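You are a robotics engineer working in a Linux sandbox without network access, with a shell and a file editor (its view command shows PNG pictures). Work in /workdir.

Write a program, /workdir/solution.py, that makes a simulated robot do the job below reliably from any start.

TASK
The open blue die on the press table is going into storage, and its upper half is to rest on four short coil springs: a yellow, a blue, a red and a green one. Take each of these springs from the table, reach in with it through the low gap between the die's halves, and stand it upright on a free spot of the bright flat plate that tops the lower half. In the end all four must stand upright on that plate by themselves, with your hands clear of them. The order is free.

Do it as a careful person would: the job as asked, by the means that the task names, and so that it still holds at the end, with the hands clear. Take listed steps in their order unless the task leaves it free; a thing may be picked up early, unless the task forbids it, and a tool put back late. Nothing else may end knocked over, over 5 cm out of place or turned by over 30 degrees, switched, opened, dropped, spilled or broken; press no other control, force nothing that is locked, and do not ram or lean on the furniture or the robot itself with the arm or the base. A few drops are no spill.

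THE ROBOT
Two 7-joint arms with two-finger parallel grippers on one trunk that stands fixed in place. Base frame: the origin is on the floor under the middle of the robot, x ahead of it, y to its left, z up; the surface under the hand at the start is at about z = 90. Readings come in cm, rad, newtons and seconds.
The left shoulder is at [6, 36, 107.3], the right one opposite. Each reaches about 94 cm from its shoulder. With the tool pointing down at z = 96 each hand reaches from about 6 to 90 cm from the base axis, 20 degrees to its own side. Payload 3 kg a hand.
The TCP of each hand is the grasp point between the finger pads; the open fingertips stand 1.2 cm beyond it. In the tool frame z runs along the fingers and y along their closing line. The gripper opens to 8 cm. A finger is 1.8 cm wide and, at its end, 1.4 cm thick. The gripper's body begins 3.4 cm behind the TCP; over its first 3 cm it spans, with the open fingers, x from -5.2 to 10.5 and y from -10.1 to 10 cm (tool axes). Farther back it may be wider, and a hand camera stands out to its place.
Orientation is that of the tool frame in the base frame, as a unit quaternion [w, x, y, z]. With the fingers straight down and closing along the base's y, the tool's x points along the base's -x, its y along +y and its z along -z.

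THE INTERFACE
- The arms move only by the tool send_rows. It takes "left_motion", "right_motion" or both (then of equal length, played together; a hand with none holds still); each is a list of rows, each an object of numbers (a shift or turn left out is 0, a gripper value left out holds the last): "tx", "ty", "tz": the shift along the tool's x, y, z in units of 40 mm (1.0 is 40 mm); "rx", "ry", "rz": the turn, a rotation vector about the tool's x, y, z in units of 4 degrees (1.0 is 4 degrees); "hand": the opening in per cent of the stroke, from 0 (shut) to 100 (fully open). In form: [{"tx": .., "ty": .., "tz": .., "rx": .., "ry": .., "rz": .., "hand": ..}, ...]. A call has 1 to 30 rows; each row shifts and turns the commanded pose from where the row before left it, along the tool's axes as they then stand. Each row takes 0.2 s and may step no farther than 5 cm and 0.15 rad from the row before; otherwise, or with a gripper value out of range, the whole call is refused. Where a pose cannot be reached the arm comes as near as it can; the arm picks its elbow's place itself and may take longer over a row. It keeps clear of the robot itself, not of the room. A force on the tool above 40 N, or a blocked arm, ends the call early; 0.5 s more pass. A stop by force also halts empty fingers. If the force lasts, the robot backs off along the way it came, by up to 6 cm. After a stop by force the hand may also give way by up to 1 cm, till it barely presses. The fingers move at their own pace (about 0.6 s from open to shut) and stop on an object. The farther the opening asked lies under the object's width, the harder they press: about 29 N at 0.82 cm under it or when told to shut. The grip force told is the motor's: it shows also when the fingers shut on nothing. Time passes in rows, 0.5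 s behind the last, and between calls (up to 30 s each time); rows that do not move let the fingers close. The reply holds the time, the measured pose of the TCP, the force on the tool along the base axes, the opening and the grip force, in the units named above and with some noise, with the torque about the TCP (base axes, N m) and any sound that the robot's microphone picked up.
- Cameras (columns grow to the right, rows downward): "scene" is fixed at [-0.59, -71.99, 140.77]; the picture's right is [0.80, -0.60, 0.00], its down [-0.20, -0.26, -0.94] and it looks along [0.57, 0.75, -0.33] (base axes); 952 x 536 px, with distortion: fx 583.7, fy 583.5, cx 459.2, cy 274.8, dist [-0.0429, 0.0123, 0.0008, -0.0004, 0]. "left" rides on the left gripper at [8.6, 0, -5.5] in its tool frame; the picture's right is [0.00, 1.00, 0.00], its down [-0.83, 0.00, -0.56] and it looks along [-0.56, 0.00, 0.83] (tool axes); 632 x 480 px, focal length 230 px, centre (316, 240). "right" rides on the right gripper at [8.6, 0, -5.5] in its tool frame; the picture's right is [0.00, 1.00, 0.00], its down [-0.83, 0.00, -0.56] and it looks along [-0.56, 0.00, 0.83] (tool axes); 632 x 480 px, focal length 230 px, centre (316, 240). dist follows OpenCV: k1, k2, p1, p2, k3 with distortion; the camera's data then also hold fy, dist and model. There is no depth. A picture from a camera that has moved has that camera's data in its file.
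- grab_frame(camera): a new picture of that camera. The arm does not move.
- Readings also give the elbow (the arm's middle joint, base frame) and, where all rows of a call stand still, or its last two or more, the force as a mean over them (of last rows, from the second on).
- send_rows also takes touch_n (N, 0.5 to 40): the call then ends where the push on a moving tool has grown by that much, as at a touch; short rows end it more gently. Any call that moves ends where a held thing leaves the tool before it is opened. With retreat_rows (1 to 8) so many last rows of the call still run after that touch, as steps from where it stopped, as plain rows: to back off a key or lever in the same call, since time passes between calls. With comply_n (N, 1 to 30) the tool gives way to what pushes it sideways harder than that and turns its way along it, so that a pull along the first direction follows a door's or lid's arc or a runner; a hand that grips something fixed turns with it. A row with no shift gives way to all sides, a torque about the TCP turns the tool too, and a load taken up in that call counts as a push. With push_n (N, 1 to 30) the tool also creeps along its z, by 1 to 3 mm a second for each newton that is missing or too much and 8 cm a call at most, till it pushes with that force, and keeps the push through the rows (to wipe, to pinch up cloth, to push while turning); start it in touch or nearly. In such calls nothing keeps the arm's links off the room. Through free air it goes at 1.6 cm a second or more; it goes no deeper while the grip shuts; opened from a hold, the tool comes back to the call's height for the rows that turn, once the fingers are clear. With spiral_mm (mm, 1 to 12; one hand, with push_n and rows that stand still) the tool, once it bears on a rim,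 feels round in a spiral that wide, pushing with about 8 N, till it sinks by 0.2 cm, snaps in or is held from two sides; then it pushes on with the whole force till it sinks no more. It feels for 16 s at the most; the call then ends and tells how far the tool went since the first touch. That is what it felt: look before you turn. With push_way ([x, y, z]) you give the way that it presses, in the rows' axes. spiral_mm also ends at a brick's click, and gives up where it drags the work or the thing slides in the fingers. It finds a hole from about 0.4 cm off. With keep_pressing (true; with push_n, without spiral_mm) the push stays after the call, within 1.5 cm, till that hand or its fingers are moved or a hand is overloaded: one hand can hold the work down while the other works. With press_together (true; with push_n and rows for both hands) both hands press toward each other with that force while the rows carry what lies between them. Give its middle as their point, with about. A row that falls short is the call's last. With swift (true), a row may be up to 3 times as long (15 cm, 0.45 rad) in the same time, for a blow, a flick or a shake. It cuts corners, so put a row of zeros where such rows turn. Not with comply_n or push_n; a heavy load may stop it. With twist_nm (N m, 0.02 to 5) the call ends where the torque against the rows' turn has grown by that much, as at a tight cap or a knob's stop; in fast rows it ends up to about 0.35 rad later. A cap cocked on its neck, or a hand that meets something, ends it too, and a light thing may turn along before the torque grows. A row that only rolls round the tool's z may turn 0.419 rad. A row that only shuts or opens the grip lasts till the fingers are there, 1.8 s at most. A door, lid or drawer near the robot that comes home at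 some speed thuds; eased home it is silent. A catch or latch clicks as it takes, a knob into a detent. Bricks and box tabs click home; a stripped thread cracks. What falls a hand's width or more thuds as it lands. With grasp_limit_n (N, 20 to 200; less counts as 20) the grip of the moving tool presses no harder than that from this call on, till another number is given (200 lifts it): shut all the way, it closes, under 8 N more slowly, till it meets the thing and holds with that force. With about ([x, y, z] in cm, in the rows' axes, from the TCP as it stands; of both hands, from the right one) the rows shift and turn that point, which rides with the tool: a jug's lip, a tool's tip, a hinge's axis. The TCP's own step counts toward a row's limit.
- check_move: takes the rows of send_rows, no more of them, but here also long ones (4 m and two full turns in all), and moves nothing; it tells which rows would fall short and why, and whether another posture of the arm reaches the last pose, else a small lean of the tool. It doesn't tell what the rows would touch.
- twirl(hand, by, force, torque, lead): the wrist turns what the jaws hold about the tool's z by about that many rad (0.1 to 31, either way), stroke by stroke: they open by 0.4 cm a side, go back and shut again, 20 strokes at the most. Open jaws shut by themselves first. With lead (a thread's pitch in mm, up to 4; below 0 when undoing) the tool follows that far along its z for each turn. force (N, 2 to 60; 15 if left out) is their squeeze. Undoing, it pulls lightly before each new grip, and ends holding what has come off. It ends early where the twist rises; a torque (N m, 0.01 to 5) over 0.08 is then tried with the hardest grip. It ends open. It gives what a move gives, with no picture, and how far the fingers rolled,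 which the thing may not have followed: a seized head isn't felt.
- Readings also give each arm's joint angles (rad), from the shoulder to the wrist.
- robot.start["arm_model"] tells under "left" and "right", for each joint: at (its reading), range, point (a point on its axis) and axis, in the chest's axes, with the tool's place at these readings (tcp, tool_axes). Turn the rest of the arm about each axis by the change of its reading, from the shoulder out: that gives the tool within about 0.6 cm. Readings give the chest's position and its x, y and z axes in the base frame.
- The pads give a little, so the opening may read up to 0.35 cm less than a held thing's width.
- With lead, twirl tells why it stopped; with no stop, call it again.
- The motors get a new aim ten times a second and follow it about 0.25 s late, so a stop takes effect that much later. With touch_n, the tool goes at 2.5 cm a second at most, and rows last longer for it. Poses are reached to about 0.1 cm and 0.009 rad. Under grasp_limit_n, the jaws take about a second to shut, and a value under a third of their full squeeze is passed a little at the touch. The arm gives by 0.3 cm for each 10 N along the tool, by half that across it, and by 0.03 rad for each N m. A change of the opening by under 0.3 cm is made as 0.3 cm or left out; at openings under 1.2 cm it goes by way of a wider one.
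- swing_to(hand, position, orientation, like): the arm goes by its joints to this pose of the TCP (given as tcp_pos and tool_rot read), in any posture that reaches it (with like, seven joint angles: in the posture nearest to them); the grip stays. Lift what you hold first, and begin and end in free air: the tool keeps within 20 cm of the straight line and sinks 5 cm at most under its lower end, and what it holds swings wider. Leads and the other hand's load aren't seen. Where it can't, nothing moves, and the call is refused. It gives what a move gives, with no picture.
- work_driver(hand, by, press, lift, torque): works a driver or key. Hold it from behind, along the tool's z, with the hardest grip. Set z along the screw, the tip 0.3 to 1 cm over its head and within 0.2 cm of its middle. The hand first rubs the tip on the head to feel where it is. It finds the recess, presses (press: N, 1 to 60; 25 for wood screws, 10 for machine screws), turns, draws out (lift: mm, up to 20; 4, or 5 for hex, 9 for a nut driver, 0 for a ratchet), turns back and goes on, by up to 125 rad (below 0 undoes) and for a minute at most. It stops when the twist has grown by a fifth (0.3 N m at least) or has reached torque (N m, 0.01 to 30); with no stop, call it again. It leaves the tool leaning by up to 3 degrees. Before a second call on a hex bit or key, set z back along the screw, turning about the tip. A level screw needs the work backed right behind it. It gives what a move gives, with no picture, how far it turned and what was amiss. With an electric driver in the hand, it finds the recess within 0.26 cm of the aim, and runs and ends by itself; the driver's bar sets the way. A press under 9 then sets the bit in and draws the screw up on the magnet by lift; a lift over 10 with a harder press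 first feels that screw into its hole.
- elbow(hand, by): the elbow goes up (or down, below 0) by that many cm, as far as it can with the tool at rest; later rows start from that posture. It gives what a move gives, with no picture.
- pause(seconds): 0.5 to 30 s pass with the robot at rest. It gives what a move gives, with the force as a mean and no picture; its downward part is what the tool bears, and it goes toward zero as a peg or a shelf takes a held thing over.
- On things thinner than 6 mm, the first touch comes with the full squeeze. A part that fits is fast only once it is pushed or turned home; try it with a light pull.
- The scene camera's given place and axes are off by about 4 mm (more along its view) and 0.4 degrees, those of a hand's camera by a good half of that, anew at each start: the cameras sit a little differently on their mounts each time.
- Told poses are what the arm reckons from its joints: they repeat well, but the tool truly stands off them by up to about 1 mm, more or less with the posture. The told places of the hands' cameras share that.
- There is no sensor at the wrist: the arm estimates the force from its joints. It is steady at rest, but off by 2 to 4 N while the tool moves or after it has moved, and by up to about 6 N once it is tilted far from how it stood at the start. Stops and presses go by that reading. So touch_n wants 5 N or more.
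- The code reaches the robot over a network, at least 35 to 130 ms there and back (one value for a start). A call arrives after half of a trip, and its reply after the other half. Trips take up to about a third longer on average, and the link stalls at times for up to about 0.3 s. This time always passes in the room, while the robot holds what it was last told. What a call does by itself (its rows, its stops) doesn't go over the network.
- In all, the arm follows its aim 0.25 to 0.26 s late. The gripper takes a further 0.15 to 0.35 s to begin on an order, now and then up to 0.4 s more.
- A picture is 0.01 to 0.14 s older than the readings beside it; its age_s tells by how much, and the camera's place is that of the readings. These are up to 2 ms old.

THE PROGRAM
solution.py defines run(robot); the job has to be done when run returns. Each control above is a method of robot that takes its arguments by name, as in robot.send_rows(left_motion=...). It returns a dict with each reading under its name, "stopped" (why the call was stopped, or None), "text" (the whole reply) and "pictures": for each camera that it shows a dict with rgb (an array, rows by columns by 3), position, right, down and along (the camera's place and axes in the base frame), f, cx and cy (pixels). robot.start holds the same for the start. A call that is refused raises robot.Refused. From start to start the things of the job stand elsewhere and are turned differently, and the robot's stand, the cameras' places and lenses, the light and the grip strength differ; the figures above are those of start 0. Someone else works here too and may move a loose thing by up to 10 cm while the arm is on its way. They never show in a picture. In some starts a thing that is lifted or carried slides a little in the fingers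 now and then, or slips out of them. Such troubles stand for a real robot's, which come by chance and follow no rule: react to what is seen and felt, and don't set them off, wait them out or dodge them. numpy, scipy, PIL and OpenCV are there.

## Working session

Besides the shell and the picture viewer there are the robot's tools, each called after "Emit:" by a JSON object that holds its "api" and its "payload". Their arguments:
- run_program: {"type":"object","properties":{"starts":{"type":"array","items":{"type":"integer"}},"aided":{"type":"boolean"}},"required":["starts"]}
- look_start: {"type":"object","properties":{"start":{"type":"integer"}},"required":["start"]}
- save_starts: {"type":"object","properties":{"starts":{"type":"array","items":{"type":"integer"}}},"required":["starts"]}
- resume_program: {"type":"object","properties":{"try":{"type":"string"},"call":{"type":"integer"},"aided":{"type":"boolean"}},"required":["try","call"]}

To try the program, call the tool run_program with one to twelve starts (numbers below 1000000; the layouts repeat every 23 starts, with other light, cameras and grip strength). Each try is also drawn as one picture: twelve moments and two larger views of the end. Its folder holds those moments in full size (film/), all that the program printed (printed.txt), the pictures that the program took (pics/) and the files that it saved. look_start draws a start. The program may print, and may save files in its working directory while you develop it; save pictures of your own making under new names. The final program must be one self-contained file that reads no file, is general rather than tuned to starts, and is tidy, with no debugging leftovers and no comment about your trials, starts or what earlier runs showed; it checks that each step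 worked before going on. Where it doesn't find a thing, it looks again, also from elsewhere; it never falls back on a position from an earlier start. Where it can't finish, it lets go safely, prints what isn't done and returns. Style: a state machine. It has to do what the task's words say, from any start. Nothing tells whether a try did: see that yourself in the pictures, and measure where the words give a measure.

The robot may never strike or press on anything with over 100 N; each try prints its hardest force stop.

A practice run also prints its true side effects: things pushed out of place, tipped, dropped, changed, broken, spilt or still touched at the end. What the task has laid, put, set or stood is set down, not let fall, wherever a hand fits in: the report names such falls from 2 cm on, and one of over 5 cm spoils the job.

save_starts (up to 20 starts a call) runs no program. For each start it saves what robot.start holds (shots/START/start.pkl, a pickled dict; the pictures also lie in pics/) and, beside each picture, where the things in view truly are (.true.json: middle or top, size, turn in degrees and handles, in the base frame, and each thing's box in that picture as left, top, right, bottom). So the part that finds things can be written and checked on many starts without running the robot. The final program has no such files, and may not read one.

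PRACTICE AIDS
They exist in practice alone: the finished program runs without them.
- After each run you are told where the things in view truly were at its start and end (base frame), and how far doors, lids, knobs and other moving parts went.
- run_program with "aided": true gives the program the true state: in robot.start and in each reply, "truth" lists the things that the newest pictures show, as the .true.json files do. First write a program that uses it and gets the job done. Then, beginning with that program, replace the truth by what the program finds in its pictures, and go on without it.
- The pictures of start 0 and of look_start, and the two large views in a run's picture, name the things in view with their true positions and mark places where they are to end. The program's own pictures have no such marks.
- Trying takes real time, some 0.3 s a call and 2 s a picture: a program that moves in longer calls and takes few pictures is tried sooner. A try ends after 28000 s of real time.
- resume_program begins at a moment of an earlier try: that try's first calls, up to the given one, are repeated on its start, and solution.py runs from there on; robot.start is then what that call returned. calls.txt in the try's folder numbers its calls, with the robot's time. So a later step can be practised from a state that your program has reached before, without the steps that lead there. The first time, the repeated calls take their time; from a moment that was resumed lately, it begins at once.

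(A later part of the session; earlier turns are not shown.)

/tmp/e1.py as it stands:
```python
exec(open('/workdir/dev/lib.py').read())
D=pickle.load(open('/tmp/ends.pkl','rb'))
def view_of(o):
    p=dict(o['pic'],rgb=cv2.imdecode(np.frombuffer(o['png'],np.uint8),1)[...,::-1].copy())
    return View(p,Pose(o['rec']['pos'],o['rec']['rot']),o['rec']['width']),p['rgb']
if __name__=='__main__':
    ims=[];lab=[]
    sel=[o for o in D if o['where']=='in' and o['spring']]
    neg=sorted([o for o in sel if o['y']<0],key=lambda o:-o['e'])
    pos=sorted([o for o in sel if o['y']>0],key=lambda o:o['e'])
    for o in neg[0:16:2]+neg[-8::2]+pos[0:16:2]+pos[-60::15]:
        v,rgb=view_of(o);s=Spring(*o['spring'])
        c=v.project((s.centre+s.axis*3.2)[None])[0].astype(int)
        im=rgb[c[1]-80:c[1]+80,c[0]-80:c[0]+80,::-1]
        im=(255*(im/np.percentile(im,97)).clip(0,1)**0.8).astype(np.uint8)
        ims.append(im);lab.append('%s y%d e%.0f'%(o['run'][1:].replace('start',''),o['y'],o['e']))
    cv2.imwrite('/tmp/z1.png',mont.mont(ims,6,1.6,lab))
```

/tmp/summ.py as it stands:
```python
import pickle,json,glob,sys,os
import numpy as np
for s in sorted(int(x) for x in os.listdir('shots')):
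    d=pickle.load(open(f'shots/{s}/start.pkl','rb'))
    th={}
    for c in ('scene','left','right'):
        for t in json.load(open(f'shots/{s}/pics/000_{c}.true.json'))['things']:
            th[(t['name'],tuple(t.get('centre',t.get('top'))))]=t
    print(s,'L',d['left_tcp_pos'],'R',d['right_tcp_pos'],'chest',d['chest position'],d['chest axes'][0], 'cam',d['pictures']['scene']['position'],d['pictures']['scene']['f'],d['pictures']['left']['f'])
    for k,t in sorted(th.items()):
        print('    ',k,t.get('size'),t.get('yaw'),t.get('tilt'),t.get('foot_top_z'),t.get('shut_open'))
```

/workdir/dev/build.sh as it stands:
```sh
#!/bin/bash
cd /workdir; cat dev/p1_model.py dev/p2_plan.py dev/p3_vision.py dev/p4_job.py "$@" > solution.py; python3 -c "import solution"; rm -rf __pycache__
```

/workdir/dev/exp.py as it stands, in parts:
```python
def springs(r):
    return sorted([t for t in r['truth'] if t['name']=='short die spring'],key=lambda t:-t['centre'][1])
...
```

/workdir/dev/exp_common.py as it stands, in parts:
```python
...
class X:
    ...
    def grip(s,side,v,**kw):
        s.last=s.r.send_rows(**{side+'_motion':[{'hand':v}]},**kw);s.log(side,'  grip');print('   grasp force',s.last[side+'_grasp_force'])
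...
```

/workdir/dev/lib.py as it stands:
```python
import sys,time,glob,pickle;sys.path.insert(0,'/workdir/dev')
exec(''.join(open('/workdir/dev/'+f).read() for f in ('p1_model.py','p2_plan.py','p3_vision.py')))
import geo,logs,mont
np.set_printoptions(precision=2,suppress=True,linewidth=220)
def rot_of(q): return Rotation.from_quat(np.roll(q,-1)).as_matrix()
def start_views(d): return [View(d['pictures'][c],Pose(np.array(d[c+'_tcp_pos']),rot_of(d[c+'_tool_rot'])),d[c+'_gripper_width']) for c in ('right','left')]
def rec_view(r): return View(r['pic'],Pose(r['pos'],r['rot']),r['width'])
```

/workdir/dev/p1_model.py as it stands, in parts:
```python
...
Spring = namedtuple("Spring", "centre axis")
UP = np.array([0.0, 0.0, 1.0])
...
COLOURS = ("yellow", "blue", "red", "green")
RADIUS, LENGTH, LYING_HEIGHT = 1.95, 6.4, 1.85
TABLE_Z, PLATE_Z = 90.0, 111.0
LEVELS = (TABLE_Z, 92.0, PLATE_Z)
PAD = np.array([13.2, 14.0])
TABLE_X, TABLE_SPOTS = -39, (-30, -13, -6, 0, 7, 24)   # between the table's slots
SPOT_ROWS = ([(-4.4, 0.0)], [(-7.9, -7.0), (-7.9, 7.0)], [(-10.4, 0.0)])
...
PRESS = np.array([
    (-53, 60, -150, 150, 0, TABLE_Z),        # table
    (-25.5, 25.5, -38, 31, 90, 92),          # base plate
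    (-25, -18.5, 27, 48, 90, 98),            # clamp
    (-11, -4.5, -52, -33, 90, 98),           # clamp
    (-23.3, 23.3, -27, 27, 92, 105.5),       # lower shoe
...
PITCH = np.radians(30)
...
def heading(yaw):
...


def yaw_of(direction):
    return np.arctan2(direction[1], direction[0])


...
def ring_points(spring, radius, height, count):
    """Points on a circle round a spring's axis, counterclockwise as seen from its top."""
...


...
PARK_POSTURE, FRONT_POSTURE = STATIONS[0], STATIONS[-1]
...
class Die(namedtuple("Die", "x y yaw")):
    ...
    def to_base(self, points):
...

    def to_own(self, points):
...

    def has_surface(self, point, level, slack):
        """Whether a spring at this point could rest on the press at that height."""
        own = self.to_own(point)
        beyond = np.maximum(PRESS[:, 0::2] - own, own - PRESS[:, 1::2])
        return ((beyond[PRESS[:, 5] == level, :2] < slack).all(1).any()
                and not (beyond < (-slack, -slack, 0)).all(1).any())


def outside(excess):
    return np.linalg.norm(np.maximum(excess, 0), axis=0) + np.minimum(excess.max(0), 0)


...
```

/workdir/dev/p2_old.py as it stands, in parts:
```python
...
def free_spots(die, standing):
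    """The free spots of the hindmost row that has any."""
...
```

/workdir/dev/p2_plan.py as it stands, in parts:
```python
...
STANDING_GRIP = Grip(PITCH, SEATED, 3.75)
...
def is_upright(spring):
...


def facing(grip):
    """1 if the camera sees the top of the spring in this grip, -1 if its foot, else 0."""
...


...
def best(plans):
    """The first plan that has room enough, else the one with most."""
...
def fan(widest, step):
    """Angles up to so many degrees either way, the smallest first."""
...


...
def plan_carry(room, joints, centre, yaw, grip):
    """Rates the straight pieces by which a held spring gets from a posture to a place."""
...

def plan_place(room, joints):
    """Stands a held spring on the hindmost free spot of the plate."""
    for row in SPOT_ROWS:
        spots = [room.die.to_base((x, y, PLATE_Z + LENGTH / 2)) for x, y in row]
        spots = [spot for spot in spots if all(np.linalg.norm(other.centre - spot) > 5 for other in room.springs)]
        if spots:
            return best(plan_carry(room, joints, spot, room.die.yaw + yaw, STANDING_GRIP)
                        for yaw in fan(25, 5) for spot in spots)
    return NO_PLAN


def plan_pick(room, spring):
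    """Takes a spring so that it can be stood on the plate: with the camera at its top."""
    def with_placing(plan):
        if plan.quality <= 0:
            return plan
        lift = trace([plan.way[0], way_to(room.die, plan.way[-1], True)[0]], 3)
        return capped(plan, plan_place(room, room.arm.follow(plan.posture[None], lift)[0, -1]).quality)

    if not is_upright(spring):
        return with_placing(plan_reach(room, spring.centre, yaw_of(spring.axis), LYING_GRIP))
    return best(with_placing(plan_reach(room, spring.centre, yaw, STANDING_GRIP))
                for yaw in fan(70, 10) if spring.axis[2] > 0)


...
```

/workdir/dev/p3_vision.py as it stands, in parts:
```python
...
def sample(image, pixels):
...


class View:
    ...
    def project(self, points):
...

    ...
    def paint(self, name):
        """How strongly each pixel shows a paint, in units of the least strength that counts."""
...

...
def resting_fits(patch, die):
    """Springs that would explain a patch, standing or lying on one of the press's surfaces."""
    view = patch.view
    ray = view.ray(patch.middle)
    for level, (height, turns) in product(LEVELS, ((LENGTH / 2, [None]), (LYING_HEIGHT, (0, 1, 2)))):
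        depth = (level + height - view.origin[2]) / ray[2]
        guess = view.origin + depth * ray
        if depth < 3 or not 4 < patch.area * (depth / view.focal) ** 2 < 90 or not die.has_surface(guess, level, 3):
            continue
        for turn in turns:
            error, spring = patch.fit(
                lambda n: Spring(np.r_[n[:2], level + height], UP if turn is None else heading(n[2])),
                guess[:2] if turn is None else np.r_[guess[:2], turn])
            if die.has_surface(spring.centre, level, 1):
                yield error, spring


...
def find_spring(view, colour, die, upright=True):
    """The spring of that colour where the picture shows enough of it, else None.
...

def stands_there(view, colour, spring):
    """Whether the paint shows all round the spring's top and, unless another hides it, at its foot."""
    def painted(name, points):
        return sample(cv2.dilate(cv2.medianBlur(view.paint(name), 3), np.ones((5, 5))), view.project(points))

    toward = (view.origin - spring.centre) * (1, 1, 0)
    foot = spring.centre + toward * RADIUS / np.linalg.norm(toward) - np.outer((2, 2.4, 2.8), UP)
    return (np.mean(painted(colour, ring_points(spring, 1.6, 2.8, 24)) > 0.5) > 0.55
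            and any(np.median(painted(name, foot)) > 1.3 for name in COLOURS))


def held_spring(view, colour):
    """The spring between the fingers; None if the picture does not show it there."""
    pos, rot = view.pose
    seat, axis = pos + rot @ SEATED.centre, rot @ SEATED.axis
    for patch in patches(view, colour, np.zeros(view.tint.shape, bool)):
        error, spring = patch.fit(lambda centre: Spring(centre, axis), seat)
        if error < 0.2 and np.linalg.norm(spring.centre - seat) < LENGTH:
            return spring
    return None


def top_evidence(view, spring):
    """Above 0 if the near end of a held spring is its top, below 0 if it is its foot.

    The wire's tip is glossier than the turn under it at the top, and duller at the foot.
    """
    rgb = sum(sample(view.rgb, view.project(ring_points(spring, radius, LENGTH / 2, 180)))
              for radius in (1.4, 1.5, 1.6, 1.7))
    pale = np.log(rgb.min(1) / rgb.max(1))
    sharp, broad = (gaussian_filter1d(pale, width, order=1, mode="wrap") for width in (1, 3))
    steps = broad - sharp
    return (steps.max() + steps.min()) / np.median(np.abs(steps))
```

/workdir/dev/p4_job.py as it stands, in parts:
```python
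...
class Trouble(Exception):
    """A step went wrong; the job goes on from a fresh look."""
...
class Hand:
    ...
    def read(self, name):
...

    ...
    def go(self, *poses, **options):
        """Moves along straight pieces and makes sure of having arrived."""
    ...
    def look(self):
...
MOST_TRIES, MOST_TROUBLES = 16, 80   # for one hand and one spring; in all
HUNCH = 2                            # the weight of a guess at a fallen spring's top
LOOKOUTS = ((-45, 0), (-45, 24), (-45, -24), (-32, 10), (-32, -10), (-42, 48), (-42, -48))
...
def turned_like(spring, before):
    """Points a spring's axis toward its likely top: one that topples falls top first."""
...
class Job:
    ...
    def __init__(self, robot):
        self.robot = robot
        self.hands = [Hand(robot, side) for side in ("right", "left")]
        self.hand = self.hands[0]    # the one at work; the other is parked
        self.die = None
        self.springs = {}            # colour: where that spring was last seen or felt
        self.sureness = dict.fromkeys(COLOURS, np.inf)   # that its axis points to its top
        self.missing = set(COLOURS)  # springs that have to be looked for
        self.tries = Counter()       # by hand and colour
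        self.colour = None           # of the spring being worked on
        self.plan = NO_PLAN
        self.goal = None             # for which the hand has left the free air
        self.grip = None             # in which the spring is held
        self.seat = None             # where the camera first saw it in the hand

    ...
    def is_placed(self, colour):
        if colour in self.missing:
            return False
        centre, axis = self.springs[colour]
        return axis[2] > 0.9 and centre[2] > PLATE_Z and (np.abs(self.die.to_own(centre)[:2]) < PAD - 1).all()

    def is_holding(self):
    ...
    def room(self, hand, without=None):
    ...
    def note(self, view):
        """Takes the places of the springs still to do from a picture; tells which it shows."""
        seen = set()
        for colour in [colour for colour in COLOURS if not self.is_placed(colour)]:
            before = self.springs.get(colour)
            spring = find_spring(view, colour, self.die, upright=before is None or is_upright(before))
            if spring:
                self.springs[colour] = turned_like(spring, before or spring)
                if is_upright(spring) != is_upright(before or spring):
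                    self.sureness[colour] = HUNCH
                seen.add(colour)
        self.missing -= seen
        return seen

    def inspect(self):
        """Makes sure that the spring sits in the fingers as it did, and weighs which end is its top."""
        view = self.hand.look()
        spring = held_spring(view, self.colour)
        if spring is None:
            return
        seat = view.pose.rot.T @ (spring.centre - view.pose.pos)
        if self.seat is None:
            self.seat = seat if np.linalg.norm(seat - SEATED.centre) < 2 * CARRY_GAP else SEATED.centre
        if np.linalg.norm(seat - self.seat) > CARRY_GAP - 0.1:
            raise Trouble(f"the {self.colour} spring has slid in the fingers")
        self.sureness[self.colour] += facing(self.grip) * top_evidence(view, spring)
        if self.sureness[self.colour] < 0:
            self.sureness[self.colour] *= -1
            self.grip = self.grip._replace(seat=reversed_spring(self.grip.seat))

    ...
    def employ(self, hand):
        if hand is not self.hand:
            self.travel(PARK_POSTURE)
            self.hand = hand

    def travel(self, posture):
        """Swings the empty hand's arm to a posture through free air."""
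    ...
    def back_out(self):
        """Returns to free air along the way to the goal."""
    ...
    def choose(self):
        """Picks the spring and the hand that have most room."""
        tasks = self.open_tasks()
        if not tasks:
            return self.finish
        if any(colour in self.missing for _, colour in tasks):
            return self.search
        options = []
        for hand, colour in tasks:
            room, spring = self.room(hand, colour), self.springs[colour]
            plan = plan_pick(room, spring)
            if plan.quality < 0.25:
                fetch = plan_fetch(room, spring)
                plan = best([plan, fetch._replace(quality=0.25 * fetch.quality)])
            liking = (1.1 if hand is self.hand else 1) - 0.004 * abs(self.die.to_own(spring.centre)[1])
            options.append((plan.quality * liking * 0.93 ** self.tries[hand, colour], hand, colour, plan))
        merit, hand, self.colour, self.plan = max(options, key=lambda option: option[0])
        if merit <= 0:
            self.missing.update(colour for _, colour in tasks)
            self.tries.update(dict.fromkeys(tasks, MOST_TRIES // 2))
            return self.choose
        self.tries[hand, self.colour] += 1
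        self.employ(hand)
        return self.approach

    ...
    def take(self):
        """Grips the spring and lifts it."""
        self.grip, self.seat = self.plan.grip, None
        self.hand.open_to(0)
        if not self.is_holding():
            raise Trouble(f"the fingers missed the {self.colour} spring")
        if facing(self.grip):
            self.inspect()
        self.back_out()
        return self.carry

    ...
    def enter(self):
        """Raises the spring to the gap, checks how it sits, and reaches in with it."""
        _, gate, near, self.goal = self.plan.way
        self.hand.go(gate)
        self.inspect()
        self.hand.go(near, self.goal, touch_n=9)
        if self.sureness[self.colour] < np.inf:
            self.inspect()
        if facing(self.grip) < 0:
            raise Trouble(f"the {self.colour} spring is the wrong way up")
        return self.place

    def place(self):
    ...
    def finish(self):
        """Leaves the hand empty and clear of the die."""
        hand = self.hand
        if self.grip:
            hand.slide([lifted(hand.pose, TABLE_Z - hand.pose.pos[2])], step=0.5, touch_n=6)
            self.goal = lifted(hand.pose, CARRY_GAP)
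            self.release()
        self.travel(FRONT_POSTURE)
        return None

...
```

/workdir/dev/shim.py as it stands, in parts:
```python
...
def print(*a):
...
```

```bash
cd /workdir && cp dev/p3_vision.py dev/p3_v2.py && python3 - <<'EOF'
import re
p='/workdir/dev/p3_vision.py';s=open(p).read()
a=s.index('def stands_there');b=s.index('def held_spring')
s=s[:a]+'''def stands_there(view, colour, spring):
    """Whether the paint shows all round the spring's top and, unless another hides it, at its foot."""
    paints = {name: cv2.dilate(cv2.medianBlur(view.paint(name), 3), np.ones((5, 5))) for name in COLOURS}
    toward = heading(yaw_of(view.origin - spring.centre))
    for aside, above in product((0, -0.4, 0.4), (0, -0.4, 0.4, -0.8, 0.8)):
        centre = spring.centre + aside * np.cross(UP, toward) + above * UP
        top = view.project(ring_points(Spring(centre, UP), 1.6, 2.8, 24))
        foot = view.project(centre + RADIUS * toward - np.outer((1.8, 2.2, 2.6), UP))
        if (np.mean(sample(paints[colour], top) > 0.5) > 0.6
                and any(np.median(sample(paint, foot)) > 1.3 for paint in paints.values())):
            return True
    return False


'''+s[b:]
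a=s.index('def top_evidence')
s=s[:a]+'''def top_evidence(view, spring):
    """Above 0 if the upper end of a held spring is its top, below 0 if it is its foot.

    A top is glossy on the wire's tip and matt in the bore; a foot is the other way round.
    """
    def paleness(*radii):
        rgb = np.array([sample(view.rgb, view.project(ring_points(spring, radius, LENGTH / 2, 180))) for radius in radii])
        return np.log(rgb.min(2) / rgb.max(2)).mean(0)

    face, bore = paleness(1.45, 1.55, 1.65, 1.75), paleness(1.12, 1.2, 1.28)
    outward = ring_points(spring, 1, 0, 180) - spring.centre
    in_sight = outward @ heading(yaw_of(view.origin - spring.centre)) < 0.4
    sharp, broad = (gaussian_filter1d(face, width, order=1, mode="wrap") for width in (1, 3))
    steps = broad - sharp
    tip = (steps.max() + steps.min()) / np.median(np.abs(steps))
    return 100 * (face.mean() - bore[in_sight].mean() - 0.16) + np.clip(0.7 * tip, -10, 10)
'''
s=s.replace("            if die.has_surface(spring.centre, level, 1):\n","            if die.has_surface(spring.centre, level, 1) and not die.hides(spring.centre, view.origin):\n")
open(p,'w').write(s)

p='/workdir/dev/p1_model.py';s=open(p).read()
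a=s.index('    def has_surface');b=s.index('def outside')
s=s[:a]+'''    def beyond(self, points):
        """How far points lie outside each box of the press, axis by axis."""
        own = self.to_own(points)[..., None, :]
        return np.maximum(PRESS[:, 0::2] - own, own - PRESS[:, 1::2])

    def has_surface(self, point, level, slack):
        """Whether a spring at this point could rest on the press at that height."""
        beyond = self.beyond(point)
        return ((beyond[PRESS[:, 5] == level, :2] < slack).all(1).any()
                and not (beyond < (-slack, -slack, 0)).all(1).any())

    def hides(self, point, eye):
        return (self.beyond(np.linspace(point, eye, 60)) < -1.5).all(-1).any()


'''+s[b:]
s=s.replace("PAD = np.array([13.2, 14.0])\n","")
open(p,'w').write(s)
EOF
cat > /tmp/e11.py <<'EOF'
exec(open('/tmp/e1.py').read().replace("__name__=='__main__'","False"))
out=[]
for o in D:
    if not o['spring'] or o['where']=='lying': continue
    v,_=view_of(o);out.append((o['where'],o['y'],top_evidence(v,Spring(*o['spring'])),o['run'],o['n'],o['colour']))
for w in ('table','low','gate','in'):
    for y in (1,-1):
        e=np.array([x[2] for x in out if x[:2]==(w,y)]);print(w,y,len(e),np.percentile(e,[0,2,10,50,90,98,100]).round(1),'wrong',(e*y<0).sum())
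for x in out:
    if x[1]*x[2]<1: print(x)
EOF
python3 /tmp/e11.py
```

```text
table 1 195 [-0.1  0.5  7.6 19.6 35.8 44.6 59.8] wrong 1
table -1 4 [-37.2 -36.1 -31.7 -16.2  -8.3  -6.4  -6. ] wrong 0
low 1 206 [-5.1  6.5 11.8 28.4 47.4 54.2 60.9] wrong 4
low -1 23 [-70.  -65.3 -57.2 -27.4 -14.9  -9.3  -8.8] wrong 0
gate 1 166 [ 3.5 10.3 14.7 26.1 37.9 44.3 46.3] wrong 0
gate -1 27 [-62.3 -57.3 -49.8 -21.   -7.4  -4.8  -3.7] wrong 0
in 1 173 [ 3.  11.7 16.7 29.5 40.7 51.2 55.3] wrong 0
in -1 44 [-58.9 -57.9 -54.6 -21.3  -7.   -2.3  -2.2] wrong 0
('table', 1, np.float32(0.50249153), '006_start5', 18, 'red')
('table', 1, np.float32(0.35970774), '006_start8', 77, 'green')
('table', 1, np.float32(-0.11830795), '008_start8', 54, 'green')
('table', 1, np.float32(0.14683893), '009_start13', 82, 'green')
('table', 1, np.float32(0.41893506), '009_start21', 40, 'green')
('table', 1, np.float32(0.9414457), '009_start22', 15, 'green')
('low', 1, np.float32(-4.4855967), '010_start12', 119, 'green')
('low', 1, np.float32(-5.108747), '010_start20', 56, 'green')
('low', 1, np.float32(-4.121822), '010_start22', 14, 'green')
('low', 1, np.float32(-1.8205795), '010_start5', 76, 'green')
```

```bash
cd /workdir && cp dev/p4_job.py dev/p4_v3.py && python3 - <<'EOF'
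p='/workdir/dev/p2_plan.py';s=open(p).read()
a=s.index('def plan_place');b=s.index('def plan_pick')
s=s[:a]+'''def free_spots(room):
    """The hindmost spots of the plate that are neither taken nor behind a spring."""
    taken = [room.die.to_own(spring.centre)[:2] for spring in room.springs if spring.centre[2] > PLATE_Z]
    for row in SPOT_ROWS:
        spots = [room.die.to_base((x, y, PLATE_Z + LENGTH / 2)) for x, y in row
                 if all(np.hypot(a - x, b - y) > 5 and (a > x - 1.5 or abs(b - y) > 12) for a, b in taken)]
        if spots:
            return spots
    return []


def plan_place(room, joints):
    """Stands a held spring on the plate."""
    return best(plan_carry(room, joints, spot, room.die.yaw + yaw, STANDING_GRIP)
                for yaw, spot in product(fan(25, 5), free_spots(room)))


'''+s[b:]
open(p,'w').write(s)

p='/workdir/dev/p4_job.py';s=open(p).read()
def rep(a,b):
    global s
    assert s.count(a)==1,a
    s=s.replace(a,b)
rep("HUNCH = 2 ","HUNCH = 8 ")
rep("""        self.tries = Counter()       # by hand and colour
""","""        self.stood = set()           # springs that were stood on the plate
        self.tries = Counter()       # by hand and colour
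""")
rep("""        if colour in self.missing:
            return False
        centre, axis = self.springs[colour]
        return axis[2] > 0.9 and centre[2] > PLATE_Z and (np.abs(self.die.to_own(centre)[:2]) < PAD - 1).all()
""","""        return colour in self.stood - self.missing
""")
rep("""            spring = find_spring(view, colour, self.die, upright=before is None or is_upright(before))
            if spring:
                self.springs[colour] = turned_like(spring, before or spring)
                if is_upright(spring) != is_upright(before or spring):
                    self.sureness[colour] = HUNCH
                seen.add(colour)
""","""            if colour in self.stood and stands_there(view, colour, before):
                seen.add(colour)
            elif spring := find_spring(view, colour, self.die, upright=before is None or is_upright(before)):
                self.springs[colour] = turned_like(spring, before or spring)
                if is_upright(spring) != is_upright(before or spring):
                    self.sureness[colour] = HUNCH
                self.stood.discard(colour)
                seen.add(colour)
""")
rep("""            if plan.quality < 0.25:
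""","""            if plan.quality < 0.25 and free_spots(room):
""")
rep("""        if facing(self.grip):
            self.inspect()
        self.back_out()
""","""        if self.grip.pitch == PITCH:
            self.inspect()
        self.back_out()
""")
rep("""        _, gate, near, self.goal = self.plan.way
        self.hand.go(gate)
        self.inspect()
        self.hand.go(near, self.goal, touch_n=9)
        if self.sureness[self.colour] < np.inf:
            self.inspect()
        if facing(self.grip) < 0:
            raise Trouble(f"the {self.colour} spring is the wrong way up")
        return self.place
""","""        _, gate, near, self.goal = self.plan.way
        self.hand.go(gate)
        self.inspect()
        if facing(self.grip) > 0:
            self.hand.go(near, self.goal, touch_n=9)
            self.inspect()
        if facing(self.grip) < 0:
            raise Trouble(f"the {self.colour} spring is the wrong way up")
        return self.place
""")
rep("""        view = self.hand.look()
        self.missing.update([colour for colour in COLOURS
                             if self.is_placed(colour) and not stands_there(view, colour, self.springs[colour])])
""","""        self.stood.add(self.colour)
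        view = self.hand.look()
        self.missing.update(colour for colour in self.stood if not stands_there(view, colour, self.springs[colour]))
""")
rep("self.travel(FRONT_POSTURE)\n        return None","self.travel(PARK_POSTURE)\n        return None")
open(p,'w').write(s)
EOF
python3 --version; dev/build.sh dev/shim.py; cat /tmp/t4.py
```

```text
Python 3.13.15
exec(open('/workdir/dev/lib.py').read())
R,L=Arm('right'),Arm('left')
def yaw(p): return round(np.degrees(np.arctan2(p.rot[1,2],p.rot[0,2])))
def sim(die,spr):
    todo={c:Spring(np.array(p,float),UP) for c,p in zip(COLOURS,spr)};done={}
    cur=R;worst=1;out=[]
    while todo:
        opts=[]
        for a,b in ((R,L),(L,R)):
            ob=b.balls(PARK_POSTURE[None])[0]
            for c in todo:
                room=Room(a,die,[s for k,s in todo.items() if k!=c]+list(done.values()),ob)
                pk=plan_pick(room,todo[c])
                opts.append((pk.quality*(1-0.004*abs(todo[c].centre[1]-die.y))*(1.15 if a is cur else 1),a,c,pk,room))
        _,a,c,pk,room=max(opts,key=lambda o:o[0])
        if pk.quality<=0: out.append('FAIL');worst=-1;break
        del todo[c]
        pl=plan_place(room,a.follow(pk.posture[None],trace(pk.way[:2],3))[0,-1])
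        cur=a;p=carried(pl.way[-1],SEATED).centre;p[2]=PLATE_Z+3.2;done[c]=Spring(p,UP)
        worst=min(worst,pk.quality,pl.quality)
        out.append('%s%s %.2f(%d) %.2f(%d,%d)'%(a.side[0].upper(),c[0],pk.quality,yaw(pk.way[0]),pl.quality,yaw(pl.way[0]),round(die.to_own(p)[1])))
    return worst,out
for s in range(int(sys.argv[1]),int(sys.argv[2])):
    d,die,spr=geo.load(s);t=time.time()
    w,o=sim(Die(die[0],die[1],0),spr);print(s,'%.2f'%w,'%.0fs'%(time.time()-t),' | '.join(o),flush=True)
```

Emit:
{"api": "run_program", "payload": {"starts": [100,101,102,103,104,105,106,107,108,109,110,111]}}

```text
start 100: the program ran to its end; ended at 181 s after 74 calls; force stops 0; side effects: none; picture: runs/011_start100/film.png
truly, at the start (base frame, cm): short die spring middle [39.4, 26.0, 93.2], turned -48.0 degrees; die nest top [78.0, -2.0, 111.0], turned -90.0 degrees; short die spring middle [38.8, -16.9, 93.2], turned 150.0 degrees; short die spring middle [40.2, 5.9, 93.2], turned -5.0 degrees; short die spring middle [39.8, -10.1, 93.2], turned -98.0 degrees
truly, at the end (base frame, cm): short die spring middle [67.6, -1.9, 114.2], turned -116.0 degrees; die nest top [78.0, -2.0, 111.0], turned -90.0 degrees; short die spring middle [70.1, 5.1, 114.2], turned 167.0 degrees; short die spring middle [73.6, -1.8, 114.2], turned -11.0 degrees; short die spring middle [70.2, -8.7, 114.2], turned -75.0 degrees
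truly, parts that move: die lifter pad slides from 0 (shut) to 52 (open) mm: -0 at the start, -0 to -0 on the way, -0 at the end
All four springs stand on the plate.

start 101: the program ran to its end; ended at 187 s after 74 calls; force stops 0; side effects: none; picture: runs/011_start101/film.png
truly, at the start (base frame, cm): short die spring middle [44.8, 30.4, 93.2], turned -159.0 degrees; die nest top [83.0, 8.0, 111.0], turned -90.0 degrees; short die spring middle [42.6, -7.4, 93.2], turned 29.0 degrees; short die spring middle [44.7, 15.3, 93.2], turned 39.0 degrees; short die spring middle [44.2, 0.2, 93.2], turned 172.0 degrees; clamp nut middle [61.2, 42.2, 94.6], turned -90.0 degrees; front die strap middle [61.2, 44.0, 92.8], turned -90.0 degrees
truly, at the end (base frame, cm): short die spring middle [72.5, 8.6, 114.2], turned 131.0 degrees; die nest top [83.0, 8.0, 111.0], turned -90.0 degrees; short die spring middle [74.9, 15.5, 114.2], turned 42.0 degrees; short die spring middle [79.1, 8.5, 114.2], turned 52.0 degrees; short die spring middle [75.6, 1.5, 114.2], turned -153.0 degrees
truly, parts that move: die lifter pad slides from 0 (shut) to 52 (open) mm: -0 at the start, -0 to -0 on the way, -0 at the end
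All four springs stand on the plate.

start 102: the program ran to its end; ended at 173 s after 71 calls; force stops 0; side effects: none; picture: runs/011_start102/film.png
truly, at the start (base frame, cm): short die spring middle [41.9, 35.1, 93.2], turned 73.0 degrees; die nest top [83.0, 8.0, 111.0], turned -90.0 degrees; short die spring middle [41.5, -18.4, 93.2], turned -140.0 degrees; short die spring middle [43.0, 10.1, 93.2], turned 5.0 degrees; short die spring middle [42.6, -6.3, 93.2], turned -19.0 degrees
truly, at the end (base frame, cm): short die spring middle [72.5, 8.3, 114.2], turned 68.0 degrees; die nest top [83.0, 8.0, 111.0], turned -90.0 degrees; short die spring middle [74.9, 15.4, 114.2], turned -75.0 degrees; short die spring middle [78.4, 8.4, 114.2], turned -5.0 degrees; short die spring middle [74.9, 1.4, 114.2], turned -14.0 degrees
truly, parts that move: die lifter pad slides from 0 (shut) to 52 (open) mm: -0 at the start, -0 to -0 on the way, -0 at the end
All four springs stand on the plate.

start 103: the program ran to its end; ended at 208 s after 88 calls; force stops 0; side effects: none; picture: runs/011_start103/film.png
truly, at the start (base frame, cm): short die spring middle [43.9, 26.6, 93.2], turned 14.0 degrees; die nest top [83.0, 8.0, 111.0], turned -90.0 degrees; short die spring middle [42.3, -21.8, 93.2], turned 80.0 degrees; short die spring middle [43.0, 11.9, 93.2], turned -161.0 degrees; short die spring middle [44.3, -5.7, 93.2], turned -23.0 degrees
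truly, at the end (base frame, cm): short die spring middle [75.7, 15.3, 114.2], turned 37.0 degrees; die nest top [83.0, 8.0, 111.0], turned -90.0 degrees; short die spring middle [75.4, 1.5, 114.2], turned 126.0 degrees; short die spring middle [73.1, 8.3, 114.2], turned -158.0 degrees; short die spring middle [79.0, 8.3, 114.2], turned -32.0 degrees
truly, parts that move: die lifter pad slides from 0 (shut) to 52 (open) mm: -0 at the start, -0 to -0 on the way, -0 at the end
Trouble: the right hand did not arrive (stopped in row 5 (right hand): the held thing left the tool; the commanded pose is now the measured one).
All four springs stand on the plate.

start 104: the program ran to its end; ended at 172 s after 71 calls; force stops 0; side effects: none; picture: runs/011_start104/film.png
truly, at the start (base frame, cm): short die spring middle [43.4, 22.3, 93.2], turned 29.0 degrees; die nest top [83.0, 3.0, 111.0], turned -90.0 degrees; short die spring middle [41.9, -29.0, 93.2], turned -7.0 degrees; short die spring middle [42.9, 0.1, 93.2], turned 77.0 degrees; short die spring middle [42.2, -7.9, 93.2], turned 43.0 degrees
truly, at the end (base frame, cm): short die spring middle [74.9, 10.7, 114.2], turned 65.0 degrees; die nest top [83.0, 3.0, 111.0], turned -90.0 degrees; short die spring middle [72.3, 3.7, 114.2], turned 66.0 degrees; short die spring middle [78.4, 3.7, 114.2], turned 77.0 degrees; short die spring middle [74.9, -3.4, 114.2], turned 51.0 degrees
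truly, parts that move: die lifter pad slides from 0 (shut) to 52 (open) mm: -0 at the start, -0 to -0 on the way, -0 at the end
All four springs stand on the plate.

start 105: the program ran to its end; ended at 180 s after 74 calls; force stops 0; side effects: none; picture: runs/011_start105/film.png
truly, at the start (base frame, cm): short die spring middle [45.0, 22.0, 93.2], turned 135.0 degrees; die nest top [83.0, 3.0, 111.0], turned -90.0 degrees; short die spring middle [44.6, -8.1, 93.2], turned -27.0 degrees; short die spring middle [45.6, 13.9, 93.2], turned -152.0 degrees; short die spring middle [43.7, 6.7, 93.2], turned -166.0 degrees
truly, at the end (base frame, cm): short die spring middle [72.7, 2.9, 114.2], turned 79.0 degrees; short die spring middle [75.5, 9.9, 114.2], turned -8.0 degrees; short die spring middle [74.9, -4.1, 114.2], turned 174.0 degrees; short die spring middle [78.4, 2.9, 114.2], turned -175.0 degrees
truly, parts that move: die lifter pad slides from 0 (shut) to 52 (open) mm: -0 at the start, -0 to -0 on the way, -0 at the end
All four springs stand on the plate.

start 106: the program ran to its end; ended at 181 s after 70 calls; force stops 0; side effects: none; picture: runs/011_start106/film.png
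truly, at the start (base frame, cm): short die spring middle [49.7, 21.9, 93.2], turned 2.0 degrees; die nest top [88.0, -2.0, 111.0], turned -90.0 degrees; short die spring middle [48.3, -19.4, 93.2], turned 49.0 degrees; short die spring middle [48.1, 3.6, 93.2], turned 6.0 degrees; short die spring middle [49.9, -10.2, 93.2], turned 15.0 degrees
truly, at the end (base frame, cm): short die spring middle [77.5, -2.0, 114.2], turned 3.0 degrees; die nest top [88.0, -2.0, 111.0], turned -90.0 degrees; short die spring middle [80.0, 5.0, 114.2], turned 104.0 degrees; short die spring middle [83.6, -2.0, 114.2], turned 14.0 degrees; short die spring middle [80.1, -9.1, 114.2], turned 18.0 degrees
truly, parts that move: die lifter pad slides from 0 (shut) to 52 (open) mm: -0 at the start, -0 to -0 on the way, -0 at the end
All four springs stand on the plate.

start 107: the program ran to its end; ended at 360 s after 179 calls; force stops 0; side effects: spring tipped; spring on the floor; picture: runs/011_start107/film.png
truly, at the start (base frame, cm): short die spring middle [43.0, 26.2, 93.2], turned -90.0 degrees; die nest top [83.0, 8.0, 111.0], turned -90.0 degrees; short die spring middle [44.0, -17.7, 93.2], turned 167.0 degrees; short die spring middle [43.6, 20.0, 93.2], turned 103.0 degrees; short die spring middle [41.8, 3.5, 93.2], turned 159.0 degrees
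truly, at the end (base frame, cm): short die spring middle [78.1, 8.3, 114.2], turned -128.0 degrees; die nest top [83.0, 8.0, 111.0], turned -90.0 degrees; short die spring middle [74.8, 1.3, 114.2], turned -164.0 degrees; short die spring middle [74.9, 15.2, 114.2], turned 83.0 degrees; short die spring middle [18.6, 24.9, 1.8], turned 164.0 degrees
truly, parts that move: die lifter pad slides from 0 (shut) to 52 (open) mm: -0 at the start, -0 to -0 on the way, -0 at the end
Trouble: the right hand did not arrive (stopped in row 2 (right hand): the held thing left the tool; the commanded pose is now the measured one).
solution.py:1158: RuntimeWarning: invalid value encountered in arcsin
  self.n, name, side[0], r["t"], np.array(r[side + "_tcp_pos"]), np.degrees(np.arctan2(R[1, 2], R[0, 2])), -np.degrees(np.arcsin(R[2, 2])),
Trouble: the right hand did not arrive (stopped in row 10 (right hand): the held thing left the tool; the commanded pose is now the measured one).
Trouble: there is no room round the blue spring.
Trouble: the left hand did not arrive (stopped in row 4 (left hand): the held thing left the tool; the commanded pose is now the measured one).
Trouble: the left hand did not arrive (stopped in row 4 (left hand): the held thing left the tool; the commanded pose is now the measured one).
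Not on the plate: red.

start 108: the program ran to its end; ended at 184 s after 74 calls; force stops 0; side effects: none; picture: runs/011_start108/film.png
truly, at the start (base frame, cm): short die spring middle [42.6, 9.5, 93.2], turned -59.0 degrees; die nest top [83.0, -2.0, 111.0], turned -90.0 degrees; short die spring middle [42.9, -34.1, 93.2], turned 47.0 degrees; short die spring middle [45.1, -4.8, 93.2], turned -25.0 degrees; short die spring middle [43.6, -15.0, 93.2], turned -123.0 degrees
truly, at the end (base frame, cm): short die spring middle [75.1, -8.4, 114.2], turned -75.0 degrees; die nest top [83.0, -2.0, 111.0], turned -90.0 degrees; short die spring middle [72.6, -1.4, 114.2], turned 60.0 degrees; short die spring middle [78.6, -1.5, 114.2], turned -25.0 degrees; short die spring middle [75.0, 5.6, 114.2], turned -106.0 degrees
truly, parts that move: die lifter pad slides from 0 (shut) to 52 (open) mm: -0 at the start, -0 to -0 on the way, -0 at the end
All four springs stand on the plate.

start 109: the program ran to its end; ended at 185 s after 74 calls; force stops 0; side effects: none; picture: runs/011_start109/film.png
truly, at the start (base frame, cm): short die spring middle [42.1, 22.6, 93.2], turned -122.0 degrees; die nest top [83.0, 3.0, 111.0], turned -90.0 degrees; short die spring middle [41.3, -32.6, 93.2], turned -103.0 degrees; short die spring middle [41.5, -1.2, 93.2], turned 75.0 degrees; short die spring middle [43.0, -8.8, 93.2], turned -90.0 degrees
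truly, at the end (base frame, cm): short die spring middle [74.8, 10.9, 114.2], turned -86.0 degrees; die nest top [83.0, 3.0, 111.0], turned -90.0 degrees; short die spring middle [72.8, 3.9, 114.2], turned -82.0 degrees; short die spring middle [78.8, 4.0, 114.2], turned 64.0 degrees; short die spring middle [75.0, -3.0, 114.2], turned -83.0 degrees
truly, parts that move: die lifter pad slides from 0 (shut) to 52 (open) mm: -0 at the start, -0 to -0 on the way, -0 at the end
All four springs stand on the plate.

start 110: the program ran to its end; ended at 165 s after 71 calls; force stops 0; side effects: none; picture: runs/011_start110/film.png
truly, at the start (base frame, cm): short die spring middle [38.3, 23.3, 93.2], turned 96.0 degrees; die nest top [78.0, 3.0, 111.0], turned -90.0 degrees; short die spring middle [37.6, -25.2, 93.2], turned 71.0 degrees; short die spring middle [38.0, 11.6, 93.2], turned -19.0 degrees; short die spring middle [37.5, -12.1, 93.2], turned -1.0 degrees
truly, at the end (base frame, cm): short die spring middle [70.0, 10.1, 114.2], turned 60.0 degrees; die nest top [78.0, 3.0, 111.0], turned -90.0 degrees; short die spring middle [67.4, 3.1, 114.2], turned 142.0 degrees; short die spring middle [73.5, 3.1, 114.2], turned -24.0 degrees; short die spring middle [69.8, -3.9, 114.2], turned 24.0 degrees
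truly, parts that move: die lifter pad slides from 0 (shut) to 52 (open) mm: -0 at the start, -0 to -0 on the way, -0 at the end
All four springs stand on the plate.

start 111: the program ran to its end; ended at 218 s after 86 calls; force stops 0; side effects: none; picture: runs/011_start111/film.png
truly, at the start (base frame, cm): short die spring middle [47.8, 30.5, 93.2], turned -109.0 degrees; die nest top [88.0, 8.0, 111.0], turned -90.0 degrees; short die spring middle [49.0, -24.6, 93.2], turned 53.0 degrees; short die spring middle [49.0, 13.2, 93.2], turned -60.0 degrees; short die spring middle [49.1, -6.4, 93.2], turned -142.0 degrees
truly, at the end (base frame, cm): short die spring middle [80.3, 1.0, 114.2], turned -178.0 degrees; die nest top [88.0, 8.0, 111.0], turned -90.0 degrees; short die spring middle [77.9, 7.8, 114.2], turned 66.0 degrees; short die spring middle [80.3, 15.0, 114.2], turned -59.0 degrees; short die spring middle [83.8, 8.1, 114.2], turned -103.0 degrees
truly, parts that move: die lifter pad slides from 0 (shut) to 52 (open) mm: -0 at the start, -0 to -0 on the way, -0 at the end
Trouble: the left hand did not arrive (stopped in row 4 (left hand): the held thing left the tool; the commanded pose is now the measured one).
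All four springs stand on the plate.
```

```bash
cd /workdir && python3 dev/summ.py 011 | cut -c1-600; grep -n "##\|== take\|left the tool" runs/011_start107/trace.txt | cut -c1-260
```

```text
011_start100 |b e22 e34 e33 P |r e12 e30 e22 P |g e1 e20 e28 P |y e48 e34 e45 P FINISH <OK>
011_start101 |b e25 e25 e23 P |r e1 e25 e20 P |g e3 e18 e23 P |y e23 e18 e16 P FINISH <OK>
011_start102 |b e14 e20 e20 P |r e6 e14 e11 P |g e16 e11 e16 P |y e23 e17 e20 P FINISH <OK>
011_start103 |b e6 <DROP> SEARCH |r e13 e27 e23 P |g e10 e7 e8 P |y e20 e37 e30 P |b e7 e24 e25 P FINISH <OK>
011_start104 |b e8 e20 e27 P |r e20 e24 e21 P |y e22 e34 e29 P |g e12 e18 e18 P FINISH <OK>
011_start105 |r e22 e32 e29 P |b e18 e26 e25 P |g e4 e14 e15 P |y e43 e31 e32 P FINISH <OK>
011_start106 |b e18 e26 e28 P |r e19 e30 e22 P |g e14 e10 e19 P |y e34 e36 e36 P FINISH <OK>
011_start107 |r e10 e18 <DROP> SEARCH SEARCH LIKEOFF SEARCH SEARCH LIKEOFF |b e7 <DROP> SEARCH |y e26 e34 e38 P |g e3 e16 e18 P |b <there is no room round blue.> SEARCH |b <DROP> SEARCH |b PUT_DOWN |b <DROP> SEARCH |b e14 e15 e24 P FINISH <Not on plate: red.>
011_start108 |b e25 e40 e32 P |y e31 e32 e32 P |r e16 e22 e24 P |g e17 e20 e22 P FINISH <OK>
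011_start109 |b e17 e27 e23 P |r e12 e33 e22 P |y e18 e41 e34 P |g e13 e19 e14 P FINISH <OK>
011_start110 |b e15 e32 e17 P |r e9 e29 e22 P |y e27 e33 e33 P |g e8 e9 e11 P FINISH <OK>
011_start111 |r e14 e21 e25 P |b e18 e20 e22 P |y e49 e35 e35 P |g e12 <DROP> SEARCH |g e9 e1 e13 e24 P FINISH <OK>
13:== take red missing [] {'red': '[41.98  3.24 93.2 ]'}
24:    16 send_rows r t=36.8 [ 55.89  11.94 117.67] yaw -10 pitch 29.6 q [-0.19  0.78  1.56  1.78 -1.84  1.59 -1.38] w 0.00 F [ 1.2  0.7 -2.7] stopped in row 2 (right hand): the held thing left the tool  heard: thud, thud
25:## Trouble: the right hand did not arrive (stopped in row 2 (right hand): the held thing left the tool; the commanded pose is now the measured one).
99:== take blue missing ['red'] {'blue': '[43.93 20.07 93.2 ]'}
105:    82 send_rows r t=157.8 [ 51.11  13.86 101.63] yaw 1 pitch 30.3 q [-0.02  0.59  1.15  2.01 -1.83  1.2  -1.09] w 0.00 F [-0.1  1.6 -1.4] stopped in row 10 (right hand): the held thing left the tool  
106:## Trouble: the right hand did not arrive (stopped in row 10 (right hand): the held thing left the tool; the commanded pose is now the measured one).
120:== take yellow missing ['red'] {'yellow': '[43.3  26.17 93.2 ]'}
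145:== take green missing ['red'] {'green': '[ 43.92 -18.02  93.2 ]'}
174:## Trouble: there is no room round the blue spring.
188:== take blue missing ['red'] {'blue': '[55.24 10.41 91.85][ 0.27 -0.96 -0.  ]'}
190:   135 send_rows l t=267.4 [54.77 10.28 98.88] yaw 16 pitch 40.4 q [-0.87  1.04  1.67  2.42 -1.98  1.51 -1.18] w 3.53 F [-0.6 -2.4  0.3] stopped in row 4 (left hand): the held thing left the tool  
191:## Trouble: the left hand did not arrive (stopped in row 4 (left hand): the held thing left the tool; the commanded pose is now the measured one).
205:== take blue missing ['red'] {'blue': '[55.36 10.51 91.85][ 0.23 -0.97 -0.  ]'}
222:== take blue missing [] {'blue': '[43.41  7.96 91.85][ 0.53 -0.85 -0.  ]'}
224:   157 send_rows l t=309.3 [43.47  7.98 98.35] yaw 122 pitch 60.1 q [-0.53  1.26  1.69  1.95 -1.01  2.04 -2.66] w 0.99 F [ 0.1  0.6 -0.4] stopped in row 4 (left hand): the held thing left the tool  
225:## Trouble: the left hand did not arrive (stopped in row 4 (left hand): the held thing left the tool; the commanded pose is now the measured one).
239:== take blue missing [] {'blue': '[43.55  8.11 91.85][ 0.53 -0.85  0.  ]'}
262:## Not on the plate: red.
```

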